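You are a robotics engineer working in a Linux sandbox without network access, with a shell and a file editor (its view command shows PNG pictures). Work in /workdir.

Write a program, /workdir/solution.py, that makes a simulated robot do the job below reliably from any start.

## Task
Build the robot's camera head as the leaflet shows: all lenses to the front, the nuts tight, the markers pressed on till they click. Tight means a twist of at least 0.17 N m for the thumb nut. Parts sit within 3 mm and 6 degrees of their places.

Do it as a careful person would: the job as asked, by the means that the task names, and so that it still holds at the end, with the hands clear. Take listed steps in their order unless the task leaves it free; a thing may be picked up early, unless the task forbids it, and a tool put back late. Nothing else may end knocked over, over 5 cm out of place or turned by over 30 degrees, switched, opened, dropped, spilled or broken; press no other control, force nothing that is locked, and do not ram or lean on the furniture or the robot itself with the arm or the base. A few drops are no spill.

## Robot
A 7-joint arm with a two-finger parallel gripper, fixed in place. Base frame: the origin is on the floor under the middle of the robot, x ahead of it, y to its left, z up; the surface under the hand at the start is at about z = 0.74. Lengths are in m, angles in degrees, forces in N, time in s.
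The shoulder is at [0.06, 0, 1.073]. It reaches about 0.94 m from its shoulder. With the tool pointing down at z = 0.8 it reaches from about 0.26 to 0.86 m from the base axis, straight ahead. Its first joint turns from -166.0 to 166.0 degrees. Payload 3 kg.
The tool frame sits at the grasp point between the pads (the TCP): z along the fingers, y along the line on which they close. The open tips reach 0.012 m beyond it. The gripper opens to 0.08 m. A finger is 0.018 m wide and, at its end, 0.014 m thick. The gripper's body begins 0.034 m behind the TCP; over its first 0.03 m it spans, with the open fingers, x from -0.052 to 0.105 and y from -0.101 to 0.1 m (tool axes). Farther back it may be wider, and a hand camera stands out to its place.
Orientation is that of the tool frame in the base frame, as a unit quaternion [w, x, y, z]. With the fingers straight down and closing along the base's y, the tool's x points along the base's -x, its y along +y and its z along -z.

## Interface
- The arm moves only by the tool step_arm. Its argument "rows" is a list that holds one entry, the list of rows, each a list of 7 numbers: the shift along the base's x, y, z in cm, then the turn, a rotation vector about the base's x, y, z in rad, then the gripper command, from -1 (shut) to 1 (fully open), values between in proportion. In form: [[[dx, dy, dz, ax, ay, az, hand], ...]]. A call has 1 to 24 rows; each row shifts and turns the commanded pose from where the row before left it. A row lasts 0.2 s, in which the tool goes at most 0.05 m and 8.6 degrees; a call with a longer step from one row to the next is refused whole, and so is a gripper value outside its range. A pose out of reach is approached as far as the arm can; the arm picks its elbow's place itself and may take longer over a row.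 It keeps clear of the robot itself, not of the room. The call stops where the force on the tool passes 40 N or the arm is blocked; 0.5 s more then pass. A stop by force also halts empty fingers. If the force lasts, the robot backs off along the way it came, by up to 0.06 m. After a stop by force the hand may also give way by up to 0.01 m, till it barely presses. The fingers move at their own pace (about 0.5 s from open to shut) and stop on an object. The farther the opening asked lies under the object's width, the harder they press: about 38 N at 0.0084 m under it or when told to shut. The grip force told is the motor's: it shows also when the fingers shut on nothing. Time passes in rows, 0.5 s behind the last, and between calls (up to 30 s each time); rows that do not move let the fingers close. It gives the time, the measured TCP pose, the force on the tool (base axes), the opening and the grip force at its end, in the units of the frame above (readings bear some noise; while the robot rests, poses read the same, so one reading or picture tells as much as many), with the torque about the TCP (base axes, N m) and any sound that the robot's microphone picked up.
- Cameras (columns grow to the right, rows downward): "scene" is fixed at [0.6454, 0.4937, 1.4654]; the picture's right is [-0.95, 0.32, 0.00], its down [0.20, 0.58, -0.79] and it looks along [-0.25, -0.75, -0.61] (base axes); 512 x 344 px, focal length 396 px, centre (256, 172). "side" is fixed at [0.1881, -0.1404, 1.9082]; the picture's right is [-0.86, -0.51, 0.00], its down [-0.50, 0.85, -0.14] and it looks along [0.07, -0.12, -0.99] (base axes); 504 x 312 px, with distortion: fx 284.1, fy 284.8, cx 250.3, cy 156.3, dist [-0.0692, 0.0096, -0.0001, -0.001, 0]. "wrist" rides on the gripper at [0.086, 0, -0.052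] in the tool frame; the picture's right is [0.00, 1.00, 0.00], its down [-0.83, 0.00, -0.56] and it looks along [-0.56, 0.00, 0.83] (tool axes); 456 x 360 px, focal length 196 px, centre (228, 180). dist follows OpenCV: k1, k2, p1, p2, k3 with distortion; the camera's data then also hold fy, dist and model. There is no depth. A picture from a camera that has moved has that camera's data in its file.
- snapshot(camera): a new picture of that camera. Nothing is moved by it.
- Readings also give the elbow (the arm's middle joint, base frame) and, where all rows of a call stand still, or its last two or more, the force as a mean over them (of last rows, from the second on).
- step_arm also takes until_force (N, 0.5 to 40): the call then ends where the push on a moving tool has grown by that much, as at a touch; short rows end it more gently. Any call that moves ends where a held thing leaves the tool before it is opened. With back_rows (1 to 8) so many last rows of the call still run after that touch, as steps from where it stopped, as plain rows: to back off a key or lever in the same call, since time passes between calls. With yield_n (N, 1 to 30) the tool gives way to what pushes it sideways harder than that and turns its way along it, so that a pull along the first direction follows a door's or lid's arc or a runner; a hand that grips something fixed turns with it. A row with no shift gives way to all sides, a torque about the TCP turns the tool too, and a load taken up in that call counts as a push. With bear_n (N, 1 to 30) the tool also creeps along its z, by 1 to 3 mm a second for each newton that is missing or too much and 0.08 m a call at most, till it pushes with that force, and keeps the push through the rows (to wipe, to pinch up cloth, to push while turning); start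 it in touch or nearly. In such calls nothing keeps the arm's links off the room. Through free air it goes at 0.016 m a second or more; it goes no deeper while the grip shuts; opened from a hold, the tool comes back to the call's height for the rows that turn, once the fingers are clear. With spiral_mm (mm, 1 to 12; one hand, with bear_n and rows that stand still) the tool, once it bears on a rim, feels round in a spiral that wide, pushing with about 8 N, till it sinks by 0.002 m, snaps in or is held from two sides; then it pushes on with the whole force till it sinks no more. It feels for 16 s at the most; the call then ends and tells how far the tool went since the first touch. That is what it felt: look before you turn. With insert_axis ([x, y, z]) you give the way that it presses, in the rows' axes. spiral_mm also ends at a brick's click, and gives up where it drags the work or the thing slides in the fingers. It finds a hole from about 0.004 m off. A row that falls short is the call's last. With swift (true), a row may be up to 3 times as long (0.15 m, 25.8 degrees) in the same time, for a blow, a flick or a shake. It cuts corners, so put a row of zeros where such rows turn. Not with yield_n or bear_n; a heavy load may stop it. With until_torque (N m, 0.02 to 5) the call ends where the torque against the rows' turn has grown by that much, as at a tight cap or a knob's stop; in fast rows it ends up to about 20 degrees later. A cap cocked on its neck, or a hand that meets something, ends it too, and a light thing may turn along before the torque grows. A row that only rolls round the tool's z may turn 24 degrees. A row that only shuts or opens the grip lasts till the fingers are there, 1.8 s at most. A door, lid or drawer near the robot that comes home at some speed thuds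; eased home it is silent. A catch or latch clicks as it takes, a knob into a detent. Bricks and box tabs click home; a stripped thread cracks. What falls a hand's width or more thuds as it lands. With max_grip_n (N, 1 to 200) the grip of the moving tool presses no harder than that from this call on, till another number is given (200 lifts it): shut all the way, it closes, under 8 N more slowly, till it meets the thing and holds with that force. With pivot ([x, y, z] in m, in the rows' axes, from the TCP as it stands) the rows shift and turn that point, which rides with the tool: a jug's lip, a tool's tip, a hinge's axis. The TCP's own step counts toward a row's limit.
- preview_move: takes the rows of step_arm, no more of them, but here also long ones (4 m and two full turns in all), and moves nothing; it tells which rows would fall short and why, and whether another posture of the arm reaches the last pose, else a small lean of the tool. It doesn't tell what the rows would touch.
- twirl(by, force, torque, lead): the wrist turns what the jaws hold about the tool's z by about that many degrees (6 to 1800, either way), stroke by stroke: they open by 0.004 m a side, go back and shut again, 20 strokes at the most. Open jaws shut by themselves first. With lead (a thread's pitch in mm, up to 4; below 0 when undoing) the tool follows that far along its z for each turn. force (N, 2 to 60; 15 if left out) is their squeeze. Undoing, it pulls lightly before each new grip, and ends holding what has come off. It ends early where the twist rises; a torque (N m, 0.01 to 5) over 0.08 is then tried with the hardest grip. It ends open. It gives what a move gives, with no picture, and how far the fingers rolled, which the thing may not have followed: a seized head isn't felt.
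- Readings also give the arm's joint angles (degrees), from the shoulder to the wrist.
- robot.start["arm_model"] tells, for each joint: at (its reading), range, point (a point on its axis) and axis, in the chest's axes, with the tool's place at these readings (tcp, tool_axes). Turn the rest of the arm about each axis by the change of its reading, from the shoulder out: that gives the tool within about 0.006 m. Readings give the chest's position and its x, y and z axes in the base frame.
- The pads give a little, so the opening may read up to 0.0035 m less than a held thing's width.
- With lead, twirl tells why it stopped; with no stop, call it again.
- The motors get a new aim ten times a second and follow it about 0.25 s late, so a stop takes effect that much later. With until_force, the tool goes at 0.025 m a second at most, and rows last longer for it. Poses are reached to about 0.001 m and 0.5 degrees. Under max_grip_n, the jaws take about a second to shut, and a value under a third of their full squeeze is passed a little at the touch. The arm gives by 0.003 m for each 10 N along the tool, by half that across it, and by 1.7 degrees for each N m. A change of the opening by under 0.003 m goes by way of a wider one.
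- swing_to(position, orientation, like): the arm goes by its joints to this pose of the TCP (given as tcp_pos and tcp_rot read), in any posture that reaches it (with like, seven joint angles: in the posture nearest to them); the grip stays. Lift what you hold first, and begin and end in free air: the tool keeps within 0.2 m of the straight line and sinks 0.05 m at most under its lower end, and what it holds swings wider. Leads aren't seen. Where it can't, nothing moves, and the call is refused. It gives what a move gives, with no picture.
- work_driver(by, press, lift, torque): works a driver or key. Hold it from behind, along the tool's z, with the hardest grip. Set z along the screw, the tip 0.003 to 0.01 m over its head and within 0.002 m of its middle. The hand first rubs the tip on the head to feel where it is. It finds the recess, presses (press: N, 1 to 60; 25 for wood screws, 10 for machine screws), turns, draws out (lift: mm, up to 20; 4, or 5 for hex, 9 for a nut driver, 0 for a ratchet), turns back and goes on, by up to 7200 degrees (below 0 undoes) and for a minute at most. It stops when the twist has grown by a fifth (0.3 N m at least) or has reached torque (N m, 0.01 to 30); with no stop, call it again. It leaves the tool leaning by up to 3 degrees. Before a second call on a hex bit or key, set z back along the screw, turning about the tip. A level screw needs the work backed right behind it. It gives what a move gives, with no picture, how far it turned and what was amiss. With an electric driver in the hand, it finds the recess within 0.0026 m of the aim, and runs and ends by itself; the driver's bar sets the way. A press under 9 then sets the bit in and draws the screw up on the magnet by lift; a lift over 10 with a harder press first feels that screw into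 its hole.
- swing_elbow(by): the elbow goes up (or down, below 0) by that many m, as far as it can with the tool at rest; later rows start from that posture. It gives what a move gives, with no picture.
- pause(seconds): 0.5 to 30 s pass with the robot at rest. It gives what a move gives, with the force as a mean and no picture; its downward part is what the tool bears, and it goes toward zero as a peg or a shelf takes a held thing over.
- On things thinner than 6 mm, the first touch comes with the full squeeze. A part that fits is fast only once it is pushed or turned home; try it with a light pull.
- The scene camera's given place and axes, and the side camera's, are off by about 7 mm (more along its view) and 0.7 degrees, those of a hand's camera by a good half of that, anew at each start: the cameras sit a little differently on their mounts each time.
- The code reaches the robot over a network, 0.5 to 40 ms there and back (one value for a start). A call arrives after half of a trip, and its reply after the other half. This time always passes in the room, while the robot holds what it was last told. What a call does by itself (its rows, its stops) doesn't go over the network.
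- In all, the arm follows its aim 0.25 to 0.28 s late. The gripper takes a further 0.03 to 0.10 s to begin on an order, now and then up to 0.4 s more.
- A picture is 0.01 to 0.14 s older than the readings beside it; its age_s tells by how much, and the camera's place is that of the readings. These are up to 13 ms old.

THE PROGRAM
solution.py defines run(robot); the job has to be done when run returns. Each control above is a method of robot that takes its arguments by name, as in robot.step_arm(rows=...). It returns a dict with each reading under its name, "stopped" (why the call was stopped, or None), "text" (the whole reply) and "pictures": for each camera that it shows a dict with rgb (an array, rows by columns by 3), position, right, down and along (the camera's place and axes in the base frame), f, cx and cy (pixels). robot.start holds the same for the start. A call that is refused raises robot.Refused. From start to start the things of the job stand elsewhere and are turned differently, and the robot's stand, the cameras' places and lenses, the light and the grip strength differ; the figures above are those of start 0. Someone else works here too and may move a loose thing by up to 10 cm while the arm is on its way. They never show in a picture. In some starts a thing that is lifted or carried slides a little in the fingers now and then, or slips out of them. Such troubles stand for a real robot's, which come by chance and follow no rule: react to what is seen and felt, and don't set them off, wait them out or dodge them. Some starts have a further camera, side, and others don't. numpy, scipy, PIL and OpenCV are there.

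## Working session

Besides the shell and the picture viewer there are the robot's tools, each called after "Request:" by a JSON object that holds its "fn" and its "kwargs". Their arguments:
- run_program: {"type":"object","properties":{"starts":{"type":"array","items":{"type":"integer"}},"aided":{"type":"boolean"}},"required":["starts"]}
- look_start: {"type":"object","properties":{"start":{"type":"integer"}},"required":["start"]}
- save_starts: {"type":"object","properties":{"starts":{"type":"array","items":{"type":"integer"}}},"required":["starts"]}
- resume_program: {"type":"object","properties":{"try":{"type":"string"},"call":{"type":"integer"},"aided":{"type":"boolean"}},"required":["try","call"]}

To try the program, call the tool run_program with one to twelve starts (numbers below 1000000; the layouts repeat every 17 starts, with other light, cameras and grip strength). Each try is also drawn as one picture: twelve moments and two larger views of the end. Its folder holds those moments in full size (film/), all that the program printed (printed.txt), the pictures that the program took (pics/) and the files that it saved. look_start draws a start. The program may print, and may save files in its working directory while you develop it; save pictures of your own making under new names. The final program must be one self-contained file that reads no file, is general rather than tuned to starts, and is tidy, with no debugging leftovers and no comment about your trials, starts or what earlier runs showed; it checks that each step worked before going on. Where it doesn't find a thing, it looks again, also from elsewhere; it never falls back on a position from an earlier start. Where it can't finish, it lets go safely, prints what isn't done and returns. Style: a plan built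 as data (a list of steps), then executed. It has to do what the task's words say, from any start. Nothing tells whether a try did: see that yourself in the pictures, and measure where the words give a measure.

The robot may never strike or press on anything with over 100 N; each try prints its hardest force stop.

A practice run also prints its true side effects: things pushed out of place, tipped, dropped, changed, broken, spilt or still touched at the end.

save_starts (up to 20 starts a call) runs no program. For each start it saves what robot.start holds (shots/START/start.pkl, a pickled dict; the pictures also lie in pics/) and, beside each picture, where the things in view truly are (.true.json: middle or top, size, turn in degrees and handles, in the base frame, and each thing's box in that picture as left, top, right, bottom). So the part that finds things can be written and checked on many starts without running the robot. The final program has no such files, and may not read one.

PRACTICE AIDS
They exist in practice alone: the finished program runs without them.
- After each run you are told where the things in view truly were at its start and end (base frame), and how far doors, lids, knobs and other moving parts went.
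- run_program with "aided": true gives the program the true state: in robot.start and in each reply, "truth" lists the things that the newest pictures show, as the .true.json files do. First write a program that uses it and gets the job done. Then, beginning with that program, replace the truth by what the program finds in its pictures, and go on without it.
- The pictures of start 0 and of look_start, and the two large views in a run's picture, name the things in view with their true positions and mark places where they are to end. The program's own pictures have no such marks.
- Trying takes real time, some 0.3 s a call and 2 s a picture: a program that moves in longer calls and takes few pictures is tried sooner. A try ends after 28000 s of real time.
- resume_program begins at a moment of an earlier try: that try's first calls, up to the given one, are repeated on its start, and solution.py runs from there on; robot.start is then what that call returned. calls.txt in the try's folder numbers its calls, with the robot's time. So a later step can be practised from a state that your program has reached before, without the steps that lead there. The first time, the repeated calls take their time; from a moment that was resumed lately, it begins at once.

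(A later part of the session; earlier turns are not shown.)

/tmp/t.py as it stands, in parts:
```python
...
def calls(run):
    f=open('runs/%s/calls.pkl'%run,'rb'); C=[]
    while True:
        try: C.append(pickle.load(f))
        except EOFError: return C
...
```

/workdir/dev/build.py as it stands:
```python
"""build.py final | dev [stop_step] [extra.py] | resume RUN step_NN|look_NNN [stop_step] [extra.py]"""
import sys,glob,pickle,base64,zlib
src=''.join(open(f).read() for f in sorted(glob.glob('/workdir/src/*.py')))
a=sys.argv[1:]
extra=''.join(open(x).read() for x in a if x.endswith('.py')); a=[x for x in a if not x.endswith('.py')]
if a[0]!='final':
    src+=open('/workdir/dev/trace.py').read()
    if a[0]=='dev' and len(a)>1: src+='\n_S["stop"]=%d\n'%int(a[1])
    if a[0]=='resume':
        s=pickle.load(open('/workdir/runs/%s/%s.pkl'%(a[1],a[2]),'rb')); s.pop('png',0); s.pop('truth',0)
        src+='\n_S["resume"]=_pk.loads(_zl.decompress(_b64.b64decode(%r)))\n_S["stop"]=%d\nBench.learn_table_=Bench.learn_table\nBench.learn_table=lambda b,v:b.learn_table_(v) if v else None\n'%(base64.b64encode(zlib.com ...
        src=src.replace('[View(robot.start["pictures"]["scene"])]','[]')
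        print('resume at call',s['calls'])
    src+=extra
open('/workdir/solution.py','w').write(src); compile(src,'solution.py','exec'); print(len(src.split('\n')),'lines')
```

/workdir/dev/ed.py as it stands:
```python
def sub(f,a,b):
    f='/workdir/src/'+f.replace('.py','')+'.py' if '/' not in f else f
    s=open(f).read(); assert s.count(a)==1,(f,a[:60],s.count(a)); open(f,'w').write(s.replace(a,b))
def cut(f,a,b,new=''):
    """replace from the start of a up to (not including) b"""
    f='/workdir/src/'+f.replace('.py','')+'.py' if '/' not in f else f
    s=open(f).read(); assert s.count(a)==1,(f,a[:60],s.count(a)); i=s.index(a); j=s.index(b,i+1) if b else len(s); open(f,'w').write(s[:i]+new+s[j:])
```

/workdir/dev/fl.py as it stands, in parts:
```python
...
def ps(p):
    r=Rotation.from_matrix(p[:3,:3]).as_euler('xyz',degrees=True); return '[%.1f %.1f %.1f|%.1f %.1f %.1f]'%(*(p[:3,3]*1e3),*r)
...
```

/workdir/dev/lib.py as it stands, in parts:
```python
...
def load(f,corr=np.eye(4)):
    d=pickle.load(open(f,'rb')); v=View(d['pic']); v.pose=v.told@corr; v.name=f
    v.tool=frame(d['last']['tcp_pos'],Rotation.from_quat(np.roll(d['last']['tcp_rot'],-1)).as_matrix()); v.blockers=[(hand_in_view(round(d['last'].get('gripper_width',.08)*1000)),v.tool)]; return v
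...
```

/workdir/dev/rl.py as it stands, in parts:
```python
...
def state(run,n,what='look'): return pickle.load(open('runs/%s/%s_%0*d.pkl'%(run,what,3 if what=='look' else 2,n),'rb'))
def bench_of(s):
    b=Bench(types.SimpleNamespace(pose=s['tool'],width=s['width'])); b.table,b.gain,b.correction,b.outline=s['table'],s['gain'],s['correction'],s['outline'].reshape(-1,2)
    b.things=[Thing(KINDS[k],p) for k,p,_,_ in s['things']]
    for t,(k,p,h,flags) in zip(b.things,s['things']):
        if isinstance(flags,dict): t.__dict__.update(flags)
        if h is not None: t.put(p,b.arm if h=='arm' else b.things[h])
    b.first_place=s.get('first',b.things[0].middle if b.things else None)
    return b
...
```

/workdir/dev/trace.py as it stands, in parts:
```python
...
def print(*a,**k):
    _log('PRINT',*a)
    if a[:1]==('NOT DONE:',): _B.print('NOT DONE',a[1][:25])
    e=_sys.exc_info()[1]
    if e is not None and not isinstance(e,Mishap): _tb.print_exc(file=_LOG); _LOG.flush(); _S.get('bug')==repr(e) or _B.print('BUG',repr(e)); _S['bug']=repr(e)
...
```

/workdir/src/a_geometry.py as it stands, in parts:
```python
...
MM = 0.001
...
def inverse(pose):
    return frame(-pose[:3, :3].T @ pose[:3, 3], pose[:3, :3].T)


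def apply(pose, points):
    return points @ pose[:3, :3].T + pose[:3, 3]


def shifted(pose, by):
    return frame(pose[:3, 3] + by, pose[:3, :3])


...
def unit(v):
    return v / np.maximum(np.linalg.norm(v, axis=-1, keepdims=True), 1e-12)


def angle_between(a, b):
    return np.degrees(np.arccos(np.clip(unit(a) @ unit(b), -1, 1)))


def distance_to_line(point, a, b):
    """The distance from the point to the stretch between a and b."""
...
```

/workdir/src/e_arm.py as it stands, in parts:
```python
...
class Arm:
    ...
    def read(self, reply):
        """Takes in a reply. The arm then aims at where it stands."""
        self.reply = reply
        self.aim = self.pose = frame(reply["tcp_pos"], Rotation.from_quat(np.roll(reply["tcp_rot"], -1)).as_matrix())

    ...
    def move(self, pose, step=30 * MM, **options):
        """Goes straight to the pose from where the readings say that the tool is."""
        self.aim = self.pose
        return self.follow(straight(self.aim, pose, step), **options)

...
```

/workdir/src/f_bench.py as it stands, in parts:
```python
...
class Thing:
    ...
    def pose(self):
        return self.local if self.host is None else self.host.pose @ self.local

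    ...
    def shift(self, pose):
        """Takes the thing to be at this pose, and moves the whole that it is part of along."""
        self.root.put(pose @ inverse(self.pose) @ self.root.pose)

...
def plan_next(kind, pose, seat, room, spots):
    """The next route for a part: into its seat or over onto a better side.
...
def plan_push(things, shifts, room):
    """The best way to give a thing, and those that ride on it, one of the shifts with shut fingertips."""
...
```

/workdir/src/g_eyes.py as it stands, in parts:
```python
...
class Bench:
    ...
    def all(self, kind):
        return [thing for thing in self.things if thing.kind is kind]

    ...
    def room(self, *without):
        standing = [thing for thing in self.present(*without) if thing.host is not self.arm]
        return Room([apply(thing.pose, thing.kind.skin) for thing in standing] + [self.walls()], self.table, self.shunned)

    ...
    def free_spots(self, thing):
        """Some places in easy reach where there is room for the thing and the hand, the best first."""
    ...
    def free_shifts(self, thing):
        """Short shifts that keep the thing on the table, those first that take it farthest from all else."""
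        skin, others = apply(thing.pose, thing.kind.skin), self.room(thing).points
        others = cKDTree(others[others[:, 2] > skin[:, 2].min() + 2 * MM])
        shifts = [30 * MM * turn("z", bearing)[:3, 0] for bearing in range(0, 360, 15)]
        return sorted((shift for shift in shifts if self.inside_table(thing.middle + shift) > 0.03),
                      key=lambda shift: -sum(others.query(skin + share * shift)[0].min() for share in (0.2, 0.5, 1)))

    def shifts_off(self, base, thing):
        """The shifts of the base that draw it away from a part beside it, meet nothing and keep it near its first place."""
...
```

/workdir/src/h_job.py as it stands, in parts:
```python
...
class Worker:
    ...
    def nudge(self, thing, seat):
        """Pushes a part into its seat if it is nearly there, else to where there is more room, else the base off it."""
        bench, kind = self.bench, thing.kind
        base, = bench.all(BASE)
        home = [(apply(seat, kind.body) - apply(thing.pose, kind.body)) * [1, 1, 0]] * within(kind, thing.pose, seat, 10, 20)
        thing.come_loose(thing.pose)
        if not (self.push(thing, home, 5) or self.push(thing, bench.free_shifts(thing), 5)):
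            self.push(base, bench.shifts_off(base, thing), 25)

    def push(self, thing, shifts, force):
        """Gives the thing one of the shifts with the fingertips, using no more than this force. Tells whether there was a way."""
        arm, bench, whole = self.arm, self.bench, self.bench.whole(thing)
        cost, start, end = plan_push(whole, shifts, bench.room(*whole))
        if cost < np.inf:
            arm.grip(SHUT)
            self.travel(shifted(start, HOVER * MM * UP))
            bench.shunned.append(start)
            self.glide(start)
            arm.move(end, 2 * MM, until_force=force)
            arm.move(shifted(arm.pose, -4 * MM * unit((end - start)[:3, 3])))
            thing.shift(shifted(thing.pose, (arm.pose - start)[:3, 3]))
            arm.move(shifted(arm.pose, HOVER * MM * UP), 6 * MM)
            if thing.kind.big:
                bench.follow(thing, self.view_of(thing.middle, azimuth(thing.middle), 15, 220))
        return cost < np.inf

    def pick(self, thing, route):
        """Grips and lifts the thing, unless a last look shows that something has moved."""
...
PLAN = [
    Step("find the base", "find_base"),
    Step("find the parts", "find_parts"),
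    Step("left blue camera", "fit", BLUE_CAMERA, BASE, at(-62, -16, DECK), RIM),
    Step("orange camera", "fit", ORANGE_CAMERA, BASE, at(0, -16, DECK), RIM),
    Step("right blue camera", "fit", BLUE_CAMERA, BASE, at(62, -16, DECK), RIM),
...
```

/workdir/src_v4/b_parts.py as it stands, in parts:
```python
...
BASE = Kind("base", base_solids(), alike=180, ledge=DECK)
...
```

Request:
{"fn": "resume_program", "kwargs": {"try": "028_start0", "call": 442, "aided": true}}

```text
start 0: the program ran to its end; ended at 1598 s after 241 calls; force stops 1, the hardest at 40 N; side effects: none; picture: runs/030_start0/film.png
truly, at the start (base frame, m): head base middle [0.41, -0.297, 0.793], turned -135.0 degrees; blue camera middle [0.52, -0.13, 0.756], turned -45.0 degrees; blue camera middle [0.589, -0.166, 0.756], turned -124.0 degrees; orange camera middle [0.766, -0.184, 0.757], turned -101.0 degrees; circuit board middle [0.48, 0.038, 0.751], turned 162.0 degrees; spacer middle [0.3, -0.264, 0.761], turned -115.0 degrees; spacer middle [0.5, -0.401, 0.761], turned 124.0 degrees; spacer middle [0.543, -0.197, 0.761], turned -118.0 degrees; spacer middle [0.308, -0.21, 0.761], turned 134.0 degrees; top plate middle [0.235, -0.539, 0.768], turned -125.0 degrees; depth sensor middle [0.107, -0.312, 0.753], turned -103.0 degrees; yellow lamp middle [0.238, -0.395, 0.755], turned 144.0 degrees; yellow lamp middle [0.121, -0.664, 0.755], turned 117.0 degrees; thumb nut middle [0.239, -0.209, 0.747], turned 134.0 degrees; thumb nut middle [0.188, -0.443, 0.747], turned -99.0 degrees; thumb nut middle [0.138, -0.498, 0.747], turned -158.0 degrees
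truly, at the end (base frame, m): head base middle [0.422, -0.296, 0.793], turned -133.0 degrees; blue camera middle [0.36, -0.323, 0.802], turned -133.0 degrees; blue camera middle [0.444, -0.232, 0.802], turned -133.0 degrees; orange camera middle [0.408, -0.283, 0.803], turned -133.0 degrees; circuit board middle [0.443, -0.315, 0.797], turned 47.0 degrees; spacer middle [0.3, -0.264, 0.761], turned -115.0 degrees; spacer middle [0.518, -0.239, 0.807], turned 128.0 degrees; spacer middle [0.471, -0.196, 0.807], turned 130.0 degrees; spacer middle [0.33, -0.282, 0.747], turned -13.0 degrees; top plate middle [0.235, -0.539, 0.768], turned -125.0 degrees; depth sensor middle [0.107, -0.312, 0.753], turned -103.0 degrees; yellow lamp middle [0.238, -0.395, 0.755], turned 144.0 degrees; yellow lamp middle [0.121, -0.664, 0.755], turned 117.0 degrees; thumb nut middle [0.239, -0.209, 0.747], turned 134.0 degrees; thumb nut middle [0.188, -0.443, 0.747], turned -99.0 degrees; thumb nut middle [0.138, -0.498, 0.747], turned -158.0 degrees
NOT DONE front right spacer, back 
END at 1598 s
```

```bash
cd /workdir; cut -c1-260 runs/030_start0/log.txt | head -90
```

```text
 442  855.9 STEP 8 front right spacer
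 446  871.2   TRUTH spacer [0.33, -0.282, 0.747] yaw -13.0 tilt 90 off 1
 447  871.2   ways spacer [113] 0.2s q 0.87 e 35 r1 [334.8 -261.7 747.1|89.9 0.0 -11.9] d [-0.5 0.0 -0.9|-0.7 0.3 -70.9] | next [(-27, 1), (-34, 0)]
 452  880.0   ways spacer [113, 114] 2.0s q 0.86 e 90 r1 [334.8 -262.1 747.3|90.4 0.0 -12.3] d [0.1 0.2 0.4|0.5 -0.3 -0.0] | next [(-43, 1), (-63, 0)]
 456  890.0   ways spacer [113, 114, 115] 2.7s q 0.86 e 143 r1 [325.9 -302.8 747.0|88.6 -68.9 168.9] d [-0.0 0.1 41.7|179.9 -0.0 111.1] | next [(-76, 1), (-80, 0)]
 456  890.0   review lost: []
 456  890.0   DETOUR spacer cost inf 48.2s None
 462  930.2   CALL step_arm {'until_force': 25} | stopped in row 8: TOUCH F [-0.2, 0.2, -0.4] T [0.0, 0.02, -0.02] z 791.2 w 0.0
 467  937.3   match base [116] q 0.78 e 131 d [0.7 4.3 0.0|0.0 0.0 0.1]
 467  937.3 MISHAP there was no way to grip the spacer
 467  937.3 PRINT setback at front right spacer: there was no way to grip the spacer
 467  937.3 STEP 8 front right spacer
 470  946.2   ways spacer [117] 0.2s q 0.88 e 44 r1 [334.0 -262.1 746.2|89.5 0.0 -11.7] d [-0.8 -1.2 41.5|179.0 -0.7 111.1] | next [(-30, 1), (-32, 0)]
 475  954.8   ways spacer [117, 118] 1.7s q 0.86 e 99 r1 [334.9 -261.7 747.5|90.4 0.0 -12.1] d [0.8 1.3 -0.6|0.9 -0.4 -0.0] | next [(-52, 1), (-65, 0)]
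 479  962.8   ways spacer [117, 118, 119] 2.7s q 0.84 e 145 r1 [334.9 -261.7 747.5|90.2 0.0 -12.0] d [-0.0 -0.0 0.0|-0.2 0.1 -0.0] | next [(-66, 1), (-109, 0)]
 479  962.8   review lost: []
 479  962.8   DETOUR spacer cost inf 47.4s None
 485 1002.2   CALL step_arm {'until_force': 25} | stopped in row 16: TOUCH F [-1.2, -0.3, 0.5] T [0.01, -0.04, 0.0] z 800.1 w 0.0
 489 1011.2   TRUTH head base [0.418, -0.296, 0.793] yaw -133.0 tilt 0 off 7
 489 1011.2   TRUTH blue camera [0.356, -0.322, 0.802] yaw -134.0 tilt 0 off 8
 489 1011.2   TRUTH blue camera [0.441, -0.232, 0.802] yaw -133.0 tilt 0 off 9
 489 1011.2   TRUTH orange camera [0.403, -0.282, 0.803] yaw -133.0 tilt 0 off 9
 489 1011.2   TRUTH circuit board [0.438, -0.315, 0.797] yaw 47.0 tilt 0 off 7
 489 1011.2   TRUTH spacer [0.515, -0.24, 0.807] yaw 127.0 tilt 0 off 9
 489 1011.2   TRUTH spacer [0.469, -0.196, 0.807] yaw 131.0 tilt 0 off 10
 490 1011.2   match base [120] q 0.51 e 60 d [5.0 -3.6 0.0|0.0 0.0 1.4]
 490 1011.2 MISHAP there was no way to grip the spacer
 490 1011.2 PRINT setback at front right spacer: there was no way to grip the spacer
 490 1011.2 STEP 8 front right spacer
 493 1021.7   ways spacer [121] 0.2s q 0.89 e 49 r1 [333.4 -262.2 745.6|89.0 0.0 -11.5] d [-1.4 -1.9 0.8|-1.2 0.5 -0.0] | next [(-30, 1), (-33, 0)]
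 501 1041.5   ways spacer [121, 122] 2.1s q 0.84 e 92 r1 [334.7 -262.0 747.8|91.2 0.0 -12.8] d [1.3 2.2 -0.4|2.2 -1.3 -0.0] | next [(-48, 1), (-70, 0)]
 505 1049.8   ways spacer [121, 122, 123] 2.7s q 0.83 e 143 r1 [334.6 -262.0 747.6|91.1 0.0 -12.7] d [-0.1 -0.2 0.0|-0.1 0.1 -0.0] | next [(-70, 1), (-111, 0)]
 505 1049.8   review lost: []
 505 1049.8   DETOUR spacer cost inf 44.5s None
 507 1081.7   ODD SWING [-31.0, -6.0, -16.0, 161.0, 35.0, 20.0, -93.0] [-39.0, -2.0, -0.0, 156.0, 0.0, 26.0, -175.0] [-23.0, -2.0, -16.0, 156.0, -1.0, 26.0, -175.0]
 511 1088.7   CALL step_arm {'until_force': 25} | stops so far: 1, the hardest at 40 N stopped in row 5: the force on the tool passed its limit at 40 N (the readings are from after the stop) F [-0.4, -0.2, -1.1] T [0.14, 0.15, -0.03] z 795.9 w 0.0
 514 1093.7   ODD SWING [-24.0, -2.0, -15.0, 156.0, -1.0, 26.0, -174.0] [-39.0, -3.0, 0.0, 142.0, 0.0, 41.0, 0.0] [-28.0, -3.0, -12.0, 142.0, -1.0, 40.0, 0.0]
 516 1098.5   match base [124] q 0.63 e 93 d [2.1 -0.0 0.0|0.0 0.0 0.1]
 516 1098.5 MISHAP there was no way to grip the spacer
 516 1098.5 PRINT setback at front right spacer: there was no way to grip the spacer
 516 1098.5 STEP 8 front right spacer
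 519 1107.7   ways spacer [125] 0.2s q 0.88 e 51 r1 [325.3 -302.9 746.8|90.6 -0.0 168.4] d [-0.0 -0.0 41.9|-178.3 -1.1 180.0] | next [(-27, 1), (-36, 0)]
 521 1111.8   ODD SWING [27.0, 9.0, -66.0, 159.0, 3.0, 27.0, 75.0] [-15.0, -2.0, -27.0, 164.0, -0.0, 18.0, 45.0] [-3.0, -2.0, -39.0, 163.0, -0.0, 18.0, 46.0]
 525 1118.2   ways spacer [125, 126] 1.5s q 0.84 e 97 r1 [334.6 -261.7 747.6|91.3 0.0 -12.7] d [-0.8 1.3 42.2|-178.1 1.1 -180.0] | next [(-48, 1), (-71, 0)]
 529 1128.0   ways spacer [125, 126, 127] 2.6s q 0.84 e 152 r1 [325.8 -302.7 747.2|89.1 0.0 167.6] d [0.4 0.5 41.9|-179.6 -0.4 -180.0] | next [(-93, 1), (-105, 0)]
 529 1128.0   review lost: []
 529 1128.0   DETOUR spacer cost inf 46.3s None
 535 1167.6   CALL step_arm {'until_force': 25} | stops so far: 1, the hardest at 40 N stopped in row 10: TOUCH F [-3.2, 3.7, 2.1] T [0.06, 0.03, -0.01] z 799.3 w 0.0
 538 1174.1   ODD SWING [-17.0, 4.0, -16.0, 146.0, -31.0, 38.0, -54.0] [-40.0, -2.0, 0.0, 141.0, 0.0, 41.0, 0.0] [-20.0, -2.0, -19.0, 142.0, -1.0, 40.0, 1.0]
 540 1176.0   match base [128] q 0.63 e 94 d [-0.7 -4.5 0.0|0.0 0.0 0.1]
 540 1176.0 MISHAP there was no way to grip the spacer
 540 1176.0 PRINT setback at front right spacer: there was no way to grip the spacer
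 540 1176.0 STEP 8 front right spacer
 543 1185.2   ways spacer [129] 0.2s q 0.88 e 59 r1 [325.1 -303.3 746.8|91.8 -0.0 168.9] d [0.5 -0.5 -0.8|2.6 1.3 0.0] | next [(-34, 1), (-35, 0)]
 551 1205.2   ways spacer [129, 130] 1.7s q 0.84 e 99 r1 [334.4 -262.0 747.4|91.0 0.0 -12.6] d [-1.1 1.9 42.3|-177.3 1.6 -179.9] | next [(-57, 1), (-71, 0)]
 552 1208.4   ODD SWING [-76.0, -6.0, 31.0, 168.0, -4.0, 3.0, 17.0] [-73.0, 5.0, 22.0, 146.0, 23.0, 35.0, -122.0] [-64.0, 4.0, 14.0, 146.0, 24.0, 35.0, -123.0]
 555 1215.0   ways spacer [129, 130, 131] 2.4s q 0.83 e 149 r1 [334.8 -261.8 747.9|-90.9 -11.9 167.6] d [0.4 0.6 -0.3|0.1 -0.1 168.1] | next [(-97, 1), (-98, 0)]
 555 1215.0   review lost: []
 555 1215.0   DETOUR spacer cost inf 42.4s None
 565 1264.5   TRUTH spacer [0.516, -0.237, 0.807] yaw 128.0 tilt 0 off 21
 566 1264.5   match base [132] q 0.17 e -38 d [2.5 -2.5 0.0|0.0 0.0 0.5]
 566 1264.5   FIND base [132] 0.14 0.3s ['q 0.23 e -7 r0 [426.4 -285.5 746.2|0.0 0.0 -132.9]', 'q 0.15 e -9 r0 [403.1 -311.0 746.2|0.0 0.0 -131.4]', 'q 0.05 e -23 r0 [361.1 -395.9 746.2|0.0 0.0 54.9]']
 566 1264.5 MISHAP the base is not where it was
 566 1264.5 PRINT setback at front right spacer: the base is not where it was
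 572 1274.6   FIND base [133, 134, 135] 0.16 0.7s ['q 0.34 e -6 r0 [419.6 -293.1 746.2|0.0 0.0 -132.8]', 'q 0.11 e -47 r0 [460.9 -249.2 746.2|0.0 0.0 -133.2]', 'q 0.08 e -62 r0 [405.0 -306.9 746.2|0.0 0.0 50.9]']
 575 1279.4   match base [136] q 0.47 e 46 d [-0.4 -0.4 0.0|0.0 0.0 -0.1]
 575 1279.4   FIND base [136] 0.14 0.3s ['q 0.17 e -12 r0 [427.8 -283.6 746.2|0.0 0.0 -132.8]', 'q 0.08 e -20 r0 [406.4 -312.4 746.2|0.0 0.0 -127.6]', 'q 0.04 e -26 r0 [346.0 -393.6 746.2|0.0 0.0 45.8]']
 575 1279.4   ways base [136] 0.1s q 0.45 e 41 r0 [419.7 -292.3 746.2|0.0 0.0 -132.9] d [-0.2 0.0 0.0|0.0 0.0 -0.0] | next [(-34, 0)]
 575 1279.4 STEP 8 front right spacer
 578 1289.0   ways spacer [137] 0.2s q 0.88 e 58 r1 [333.1 -262.2 745.6|88.6 0.0 -11.3] d [1.0 2.6 0.8|-2.3 1.3 -168.1] | next [(-31, 1), (-33, 0)]
 580 1293.1   ODD SWING [28.0, 9.0, -68.0, 159.0, 3.0, 28.0, 74.0] [-15.0, -2.0, -28.0, 164.0, -0.0, 19.0, 45.0] [-3.0, -2.0, -40.0, 164.0, -1.0, 18.0, 46.0]
 584 1299.7   ways spacer [137, 138] 1.8s q 0.84 e 104 r1 [334.7 -261.9 748.0|91.2 0.0 -12.7] d [1.4 2.5 -0.5|2.6 -1.4 -0.0] | next [(-59, 1), (-70, 0)]
 589 1308.4   ways spacer [137, 138, 139] 2.4s q 0.82 e 152 r1 [334.7 -261.9 748.1|91.0 -0.0 -12.5] d [0.0 0.1 -0.1|-0.2 0.1 0.0] | next [(-83, 1), (-111, 0)]
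 589 1308.4   review lost: []
 589 1308.4   DETOUR spacer cost inf 51.8s None
 591 1340.2   ODD SWING [-7.0, -8.0, -41.0, 162.0, 27.0, 18.0, -86.0] [-39.0, -2.0, -0.0, 156.0, 0.0, 27.0, 4.0] [-25.0, -2.0, -13.0, 156.0, -1.0, 27.0, 5.0]
 595 1347.3   CALL step_arm {'until_force': 25} | stops so far: 1, the hardest at 40 N stopped in row 8: TOUCH F [0.2, -0.1, 0.2] T [-0.01, 0.0, 0.01] z 797.2 w 0.0
 598 1353.4   ODD SWING [-26.0, -2.0, -13.0, 156.0, 0.0, 26.0, 4.0] [-39.0, -3.0, 0.0, 142.0, 0.0, 41.0, 0.0] [-26.0, -3.0, -13.0, 142.0, -1.0, 41.0, 1.0]
 599 1354.5   TRUTH blue camera [0.36, -0.323, 0.802] yaw -133.0 tilt 0 off 7
 599 1354.5   TRUTH blue camera [0.444, -0.232, 0.802] yaw -133.0 tilt 0 off 7
 599 1354.5   TRUTH orange camera [0.407, -0.283, 0.803] yaw -132.0 tilt 0 off 7
 599 1354.5   TRUTH circuit board [0.443, -0.315, 0.797] yaw 47.0 tilt 0 off 7
 600 1354.5   match base [140] q 0.53 e 58 d [1.7 1.3 0.0|0.0 0.0 0.4]
 600 1354.5 MISHAP there was no way to grip the spacer
 600 1354.5 PRINT setback at front right spacer: there was no way to grip the spacer
 600 1354.5 STEP 8 front right spacer
 603 1363.9   ways spacer [141] 0.3s q 0.88 e 58 r1 [333.0 -262.3 745.1|88.2 0.0 -11.3] d [-1.5 -2.9 0.8|-2.8 1.2 -0.0] | next [(-30, 1), (-36, 0)]
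 605 1368.3   ODD SWING [28.0, 9.0, -68.0, 159.0, 3.0, 27.0, 74.0] [-15.0, -2.0, -28.0, 164.0, 0.0, 18.0, 45.0] [-3.0, -2.0, -40.0, 164.0, -2.0, 19.0, 46.0]
 609 1374.9   ways spacer [141, 142] 2.0s q 0.85 e 106 r1 [325.2 -302.8 746.7|89.4 -0.0 167.4] d [0.3 0.3 41.3|177.5 1.3 180.0] | next [(-67, 1), (-76, 0)]
 613 1383.0   ways spacer [141, 142, 143] 2.6s q 0.84 e 161 r1 [325.7 -302.6 747.4|89.8 0.0 167.7] d [-0.5 0.7 0.3|0.4 0.2 -0.0] | next [(-102, 1), (-107, 0)]
```

View /workdir/runs/030_start0/film.png

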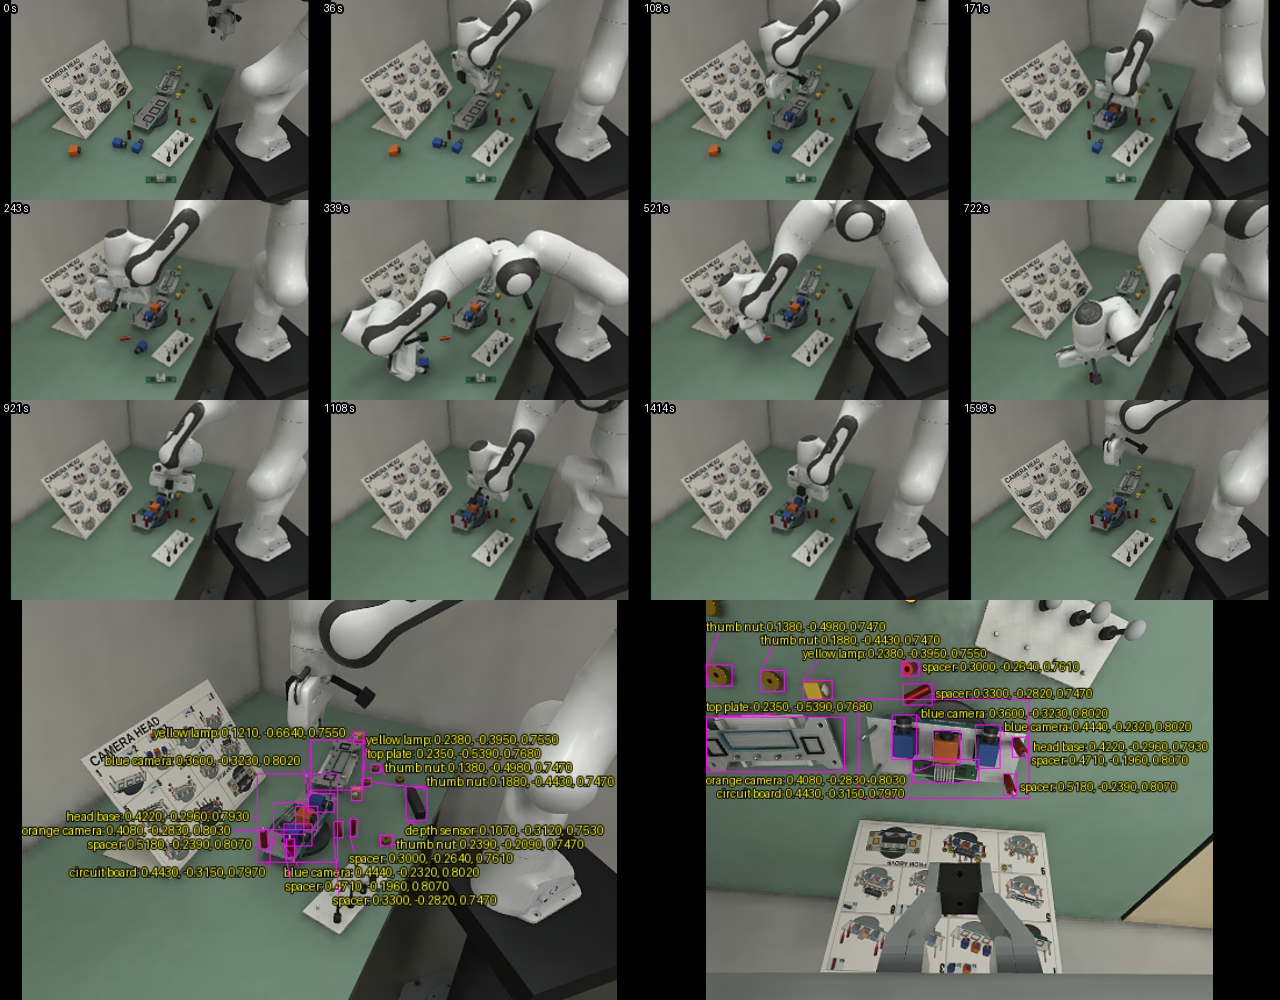

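```bash
cd /workdir; cat > dev/t49.py <<'EOF'
exec(open('dev/fl.py').read())
b=bench_of(state('028_start0',112)); base,=b.all(BASE); t=[t for t in b.things if t.tumbled][0]
print([(o.kind.name,(apply(inverse(base.pose),o.middle)*1e3).round().tolist()) for o in b.things if np.linalg.norm(o.middle-t.middle)<.16 and o.host is None])
b.things=[o for o in b.things if o is t or o.host is not None or o.kind.big or np.linalg.norm(o.middle-t.middle)>.05]
t0=time.process_time(); r=plan_next(t.kind,t.pose,base.pose@PLAN[8].seat,b.room(t),b.free_spots(t)); print(r.cost,time.process_time()-t0,r.cost<np.inf and ps(inverse(base.pose)@r.pick.tool))
p=plan_push([t],b.free_shifts(t),b.room(t)); print(p.cost,p.cost<np.inf and (ps(inverse(base.pose)@p.start),ps(inverse(base.pose)@p.end)))
EOF
timeout 500 python dev/t49.py; python - <<'EOF'
import pickle
f=open('/workdir/runs/030_start0/calls.pkl','rb')
while True:
    try: n,name,k,r=pickle.load(f)
    except EOFError: break
    if n in(461,462,463,510,511,512): print(n,name,len(k.get('rows',[[]])[0]),[round(x,2) for x in k.get('rows',[[[0]]])[0][0]],r['tcp_pos'],r['ft_force'],r['joint angles'],r['stopped'])
EOF
```

```text
[('base', [0.0, 0.0, 51.0]), ('spacer', [47.0, -66.0, 7.0]), ('thumb nut', [59.0, -184.0, 8.0]), ('spacer', [55.0, -101.0, 21.0]), ('lamp', [191.0, -53.0, 15.0])]
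inf 53.641999928000004 False
inf False
461 step_arm 2 [0.02, -0.04, -1.75, -0.0, 0.0, -0.0, -0.97] [0.3687, -0.2547, 0.7916] [-0.3, -0.2, 0.4] [-37.5, 14.1, -1.7, 154.7, 1.1, 11.2, 4.8] None
462 step_arm 22 [0.14, -0.14, 0.0, 0.0, -0.0, -0.0, -0.97] [0.3708, -0.2571, 0.7912] [-0.2, 0.2, -0.4] [-37.9, 14.4, -1.3, 154.0, 1.6, 12.0, 4.2] stopped in row 8: the force on the tool changed by as much as was asked; the commanded pose now lies on the row's line, as far along as the tool got
463 step_arm 1 [-0.28, 0.28, 0.0, 0.0, 0.0, 0.0, -0.97] [0.3684, -0.2544, 0.7921] [0.3, 0.7, -0.4] [-38.2, 14.0, -0.9, 154.9, 2.1, 11.0, 3.8] None
510 step_arm 2 [0.04, 0.05, -1.79, 0.0, -0.0, -0.0, -0.97] [0.3741, -0.2528, 0.7966] [1.2, 0.1, 0.2] [-26.0, 13.6, -10.3, 154.3, 10.5, 12.3, -182.8] None
511 step_arm 16 [0.14, -0.13, 0.0, 0.0, -0.0, -0.0, -0.97] [0.3784, -0.2555, 0.7959] [-0.4, -0.2, -1.1] [-26.2, 14.3, -10.2, 153.4, 10.5, 12.8, -182.7] stopped in row 5: the force on the tool passed its limit at 40 N (the readings are from after the stop); the commanded pose is now the measured one
512 step_arm 1 [-0.29, 0.28, 0.0, 0.0, 0.0, 0.0, -0.97] [0.3756, -0.2522, 0.7959] [0.4, -0.2, 0.3] [-26.1, 13.9, -10.1, 154.0, 10.5, 12.5, -182.6] None
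```

```bash
cd /workdir; cat > /tmp/e3.py <<'EOF'
exec(open('dev/ed.py').read())
sub('src/h_job.py','''            arm.move(end, 2 * MM, until_force=force)
''','''            any(arm.move(end, MM, until_force=force) for _ in range(tries))
''')
sub('src/h_job.py','''thing.shift(shifted(thing.pose, (arm.pose - start)[:3, 3]))''','''thing.shift(shifted(thing.pose, (arm.pose - start)[:3, 3] * [1, 1, 0]))''')
sub('src/h_job.py','''    def push(self, thing, shifts, force):''','''    def push(self, thing, shifts, force, tries=1):''')
sub('src/h_job.py','''bench.shifts_off(base, thing), 25)''','''bench.shifts_off(base, thing), 28, 8)''')
EOF
python /tmp/e3.py; python dev/build.py resume 028_start0 look_112 10
```

```text
resume at call 442
2429 lines
```

Request:
{"fn": "resume_program", "kwargs": {"try": "028_start0", "call": 442, "aided": true}}

```text
start 0: the program ran to its end; ended at 1233 s after 145 calls; force stops 4, the hardest at 40 N; side effects: none; picture: runs/031_start0/film.png
truly, at the start (base frame, m): head base middle [0.41, -0.297, 0.793], turned -135.0 degrees; blue camera middle [0.52, -0.13, 0.756], turned -45.0 degrees; blue camera middle [0.589, -0.166, 0.756], turned -124.0 degrees; orange camera middle [0.766, -0.184, 0.757], turned -101.0 degrees; circuit board middle [0.48, 0.038, 0.751], turned 162.0 degrees; spacer middle [0.3, -0.264, 0.761], turned -115.0 degrees; spacer middle [0.5, -0.401, 0.761], turned 124.0 degrees; spacer middle [0.543, -0.197, 0.761], turned -118.0 degrees; spacer middle [0.308, -0.21, 0.761], turned 134.0 degrees; top plate middle [0.235, -0.539, 0.768], turned -125.0 degrees; depth sensor middle [0.107, -0.312, 0.753], turned -103.0 degrees; yellow lamp middle [0.238, -0.395, 0.755], turned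 144.0 degrees; yellow lamp middle [0.121, -0.664, 0.755], turned 117.0 degrees; thumb nut middle [0.239, -0.209, 0.747], turned 134.0 degrees; thumb nut middle [0.188, -0.443, 0.747], turned -99.0 degrees; thumb nut middle [0.138, -0.498, 0.747], turned -158.0 degrees
truly, at the end (base frame, m): head base middle [0.43, -0.316, 0.793], turned -135.0 degrees; blue camera middle [0.367, -0.34, 0.802], turned -135.0 degrees; blue camera middle [0.454, -0.253, 0.802], turned -135.0 degrees; orange camera middle [0.415, -0.302, 0.803], turned -135.0 degrees; circuit board middle [0.449, -0.336, 0.797], turned 45.0 degrees; spacer middle [0.375, -0.415, 0.807], turned -115.0 degrees; spacer middle [0.528, -0.262, 0.807], turned 124.0 degrees; spacer middle [0.483, -0.217, 0.807], turned 130.0 degrees; spacer middle [0.33, -0.37, 0.807], turned -125.0 degrees; top plate middle [0.235, -0.539, 0.768], turned -125.0 degrees; depth sensor middle [0.107, -0.312, 0.753], turned -103.0 degrees; yellow lamp middle [0.238, -0.395, 0.755], turned 144.0 degrees; yellow lamp middle [0.121, -0.664, 0.755], turned 117.0 degrees; thumb nut middle [0.239, -0.209, 0.747], turned 134.0 degrees; thumb nut middle [0.188, -0.443, 0.747], turned -99.0 degrees; thumb nut middle [0.138, -0.498, 0.747], turned -158.0 degrees
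stopped as asked
```

```bash
cd /workdir; grep -v "ways spacer" runs/031_start0/log.txt | cut -c1-240 | head -70
```

```text
 442  855.9 STEP 8 front right spacer
 446  871.2   TRUTH spacer [0.33, -0.282, 0.747] yaw -13.0 tilt 90 off 1
 459  899.8   review lost: []
 459  899.8   DETOUR spacer cost inf 55.0s None
 465  939.2   CALL step_arm {'until_force': 28} | stops so far: 1, the hardest at 40 N stopped in row 15: the force on the tool passed its limit at 40 N (the readings are from after the stop) F [-0.9, 0.5, -0.8] T [-0.03, -0.02, 0.0] z 791.
 466  942.6   CALL step_arm {'until_force': 28} | stops so far: 2, the hardest at 40 N stopped in row 16: the force on the tool passed its limit at 40 N (the readings are from after the stop) F [-0.2, 1.1, 0.1] T [-0.03, -0.03, 0.01] z 791.
 467  946.2   CALL step_arm {'until_force': 28} | stops so far: 2, the hardest at 40 N stopped in row 11: TOUCH F [-2.8, 2.8, 2.2] T [0.01, 0.0, 0.03] z 791.7 w 0.0
 468  949.0   CALL step_arm {'until_force': 28} | stops so far: 2, the hardest at 40 N stopped in row 17: TOUCH F [-0.3, -0.3, -0.7] T [0.02, -0.01, -0.02] z 790.7 w 0.0
 469  953.0   CALL step_arm {'until_force': 28} | stops so far: 2, the hardest at 40 N stopped in row 16: TOUCH F [-0.3, 1.1, 0.3] T [-0.04, 0.0, -0.02] z 791.3 w 0.0
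 470  956.6   CALL step_arm {'until_force': 28} | stops so far: 3, the hardest at 40 N stopped in row 13: the force on the tool passed its limit at 40 N (the readings are from after the stop) F [-1.0, 1.2, -0.9] T [0.01, -0.02, 0.06] z 791.
 471  959.6   CALL step_arm {'until_force': 28} | stops so far: 4, the hardest at 40 N stopped in row 11: the force on the tool passed its limit at 40 N (the readings are from after the stop) F [-0.3, 0.4, 0.1] T [-0.02, -0.01, 0.01] z 791.
 472  962.3   CALL step_arm {'until_force': 28} | stops so far: 4, the hardest at 40 N stopped in row 12: TOUCH F [-0.2, -0.3, 0.6] T [-0.03, -0.01, 0.03] z 790.9 w 0.0
 477  970.3   match base [116] q 0.78 e 135 d [-0.4 3.9 0.0|0.0 0.0 0.1]
 477  970.3 MISHAP there was no way to grip the spacer
 477  970.3 PRINT setback at front right spacer: there was no way to grip the spacer
 477  970.3 STEP 8 front right spacer
 493 1011.1   review lost: []
 493 1011.1   DETOUR spacer cost 89 50.6s lean 0/0 w 15 to r1
 497 1050.2   match spacer [120] q 0.82 e 57 d [-0.3 -0.0 -0.3|0.0 0.5 0.0]
 500 1054.6   TRUTH spacer [0.342, -0.288, 0.748] yaw 27.0 tilt 92 off 13
 501 1054.6   match spacer [121] q 0.30 e -7 d [-6.5 0.0 1.0|0.0 14.6 0.0]
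 501 1054.6   match spacer [121] q 0.32 e -8 d [-3.2 0.0 1.8|-0.0 9.0 -0.0]
 502 1056.0   picked spacer w 12.8 local [-37.2 -3.2 9.0|90.0 0.0 99.0]
 506 1065.5   HOLD CHANGED [122] 0.2s [-37.2 -3.2 3.4|89.2 0.0 99.0]
 507 1065.5   CALL step_arm {'until_force': 3} | stops so far: 4, the hardest at 40 N stopped in row 16: TOUCH F [-2.0, 0.2, 2.8] T [0.05, 0.03, 0.01] z 756.6 w 12.8
 507 1069.4   lower short 4.98 F [-2.0, 0.2, 2.8] off [0.2 -5.0 0.2|-0.3 0.1 -0.0]
 512 1079.4   TRUTH spacer [0.589, 0.009, 0.747] yaw 96.0 tilt 90 off 9
 521 1096.5   review lost: []
 521 1096.5   DETOUR spacer cost 49 22.4s lean 21/58 w 15 to r0
 525 1127.9   match spacer [126] q 0.80 e 59 d [-0.2 -0.0 0.1|-0.0 0.0 -0.0]
 529 1131.4   match spacer [127] q 0.74 e 37 d [0.2 0.0 0.7|0.0 -0.0 -0.0]
 529 1131.4   match spacer [127] q 0.71 e 33 d [-0.2 -0.0 -0.8|-0.0 0.5 -0.0]
 530 1132.8   picked spacer w 13.0 local [-24.4 -0.0 19.4|110.1 0.0 90.2]
 534 1144.5   hold [128] 0.0s [-24.4 -0.0 19.4|110.1 0.0 90.2]
 535 1144.5   CALL step_arm {'until_force': 3} | stops so far: 4, the hardest at 40 N stopped in row 16: TOUCH F [-0.9, 0.3, 0.9] T [0.02, 0.02, 0.0] z 773.5 w 13.0
 535 1148.2   lower short 0.45 F [-0.9, 0.3, 0.9] off [0.3 -1.7 0.1|0.0 0.1 -0.1]
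 540 1158.8   TRUTH spacer [0.58, 0.009, 0.761] yaw -62.0 tilt 180 off 4
 549 1174.1   review lost: []
 549 1174.1   route spacer cost 2 0.0s lean 0/0 w 15 to r0
 553 1183.9   match spacer [132] q 0.93 e 80 d [-0.1 -0.1 -0.0|0.0 0.0 0.0]
 557 1187.4   match spacer [133] q 0.96 e 63 d [0.4 -0.1 0.0|0.0 0.0 0.0]
 558 1188.7   picked spacer w 13.6 local [-0.1 -0.0 35.7|179.9 -0.5 90.0]
 560 1192.2   ODD SWING [-31.0, 6.0, 5.0, 139.0, 0.0, 35.0, -43.0] [-66.0, 1.0, 12.0, 145.0, 0.0, 34.0, -39.0] [-56.0, 2.0, 2.0, 145.0, 0.0, 34.0, -39.0]
 562 1193.9   hold [134] 0.1s [-0.1 -0.0 35.7|179.9 -0.5 90.0]
 562 1193.9   match base [134] q 0.66 e 86 d [0.7 -0.2 0.0|0.0 0.0 0.3]
 565 1200.7   CALL step_arm {'until_force': 4} | stops so far: 4, the hardest at 40 N stopped in row 6: TOUCH F [0.0, 0.3, 0.4] T [-0.04, 0.0, 0.0] z 822.8 w 13.6
 565 1202.5   lower short 0.60 F [0.0, 0.3, 0.4] off [0.4 0.1 0.6|0.1 0.0 0.2]
 567 1205.2   TRUTH spacer [0.33, -0.37, 0.807] yaw -125.0 tilt 180 off 1
 568 1205.2   match base [135] q 0.65 e 93 d [-0.3 0.3 0.0|0.0 0.0 -0.3]
 568 1205.2   match spacer [135] q 0.95 e 65 d [-0.2 -0.0 0.0|0.0 0.0 0.0]
 568 1205.2 PRINT done: front right spacer
 568 1205.2 STEP 9 back right spacer
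 568 1205.2   route spacer cost 2 0.0s lean 0/0 w 15 to r0
 572 1210.9   match spacer [136] q 0.90 e 71 d [-0.2 -0.7 0.0|0.0 0.0 0.0]
 576 1214.8   match spacer [137] q 0.80 e 43 d [0.6 -0.6 0.0|0.0 0.0 0.0]
 577 1216.2   picked spacer w 14.2 local [-1.3 0.1 35.7|179.7 -0.0 89.6]
 580 1219.6   hold [138] 0.1s [-1.3 0.1 35.7|179.7 -0.0 89.6]
 580 1219.6   match base [138] q 0.69 e 112 d [0.0 -0.0 0.0|0.0 0.0 0.0]
 582 1221.1   CALL step_arm {'until_force': 4} | stops so far: 4, the hardest at 40 N stopped in row 9: TOUCH F [0.0, 0.5, 0.0] T [0.02, 0.03, -0.04] z 870.5 w 14.2
 582 1223.3   lower short 48.34 F [0.0, 0.5, 0.0] off [0.4 -0.2 48.3|0.1 0.1 0.4]
 583 1223.3   CALL step_arm {'bear_n': 8, 'spiral_mm': 4} | the tool went since the first touch: [0.0007, 0.0001, -0.0481] stops so far: 4, the hardest at 40 N stopped in row 8: it sank and bears again, or is held from two sides F [0.0, 0.4
 584 1229.0   CALL step_arm {'until_force': 4} | stops so far: 4, the hardest at 40 N stopped in row 2: TOUCH F [0.7, 0.3, 0.3] T [-0.02, -0.02, -0.02] z 822.2 w 14.2
 584 1230.0   lower short 0.04 F [0.7, 0.3, 0.3] off [0.0 -0.9 0.0|-0.0 -0.1 0.2]
 587 1232.6   match base [139] q 0.65 e 105 d [-0.1 0.2 0.0|0.0 0.0 0.1]
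 587 1232.6   match spacer [139] q 0.95 e 66 d [0.2 0.0 0.0|0.0 0.0 0.0]
 587 1232.6 PRINT done: back right spacer
 587 1232.6 STEP 10 check the lower deck
```

```bash
cd /workdir; cat > /tmp/e4.py <<'EOF'
exec(open('dev/ed.py').read())
sub('src/h_job.py','''            any(arm.move(end, MM, until_force=force) for _ in range(tries))
''','''            for _ in range(tries):
                if arm.move(end, MM, until_force=force):
                    break
''')
sub('src/a_geometry.py','''def angle_between(a, b):
    return np.degrees(np.arccos(np.clip(unit(a) @ unit(b), -1, 1)))


''','')
EOF
python /tmp/e4.py; grep -n angle_between src/* dev/*.py | head -3; python dev/build.py dev
```

```text
2422 lines
```

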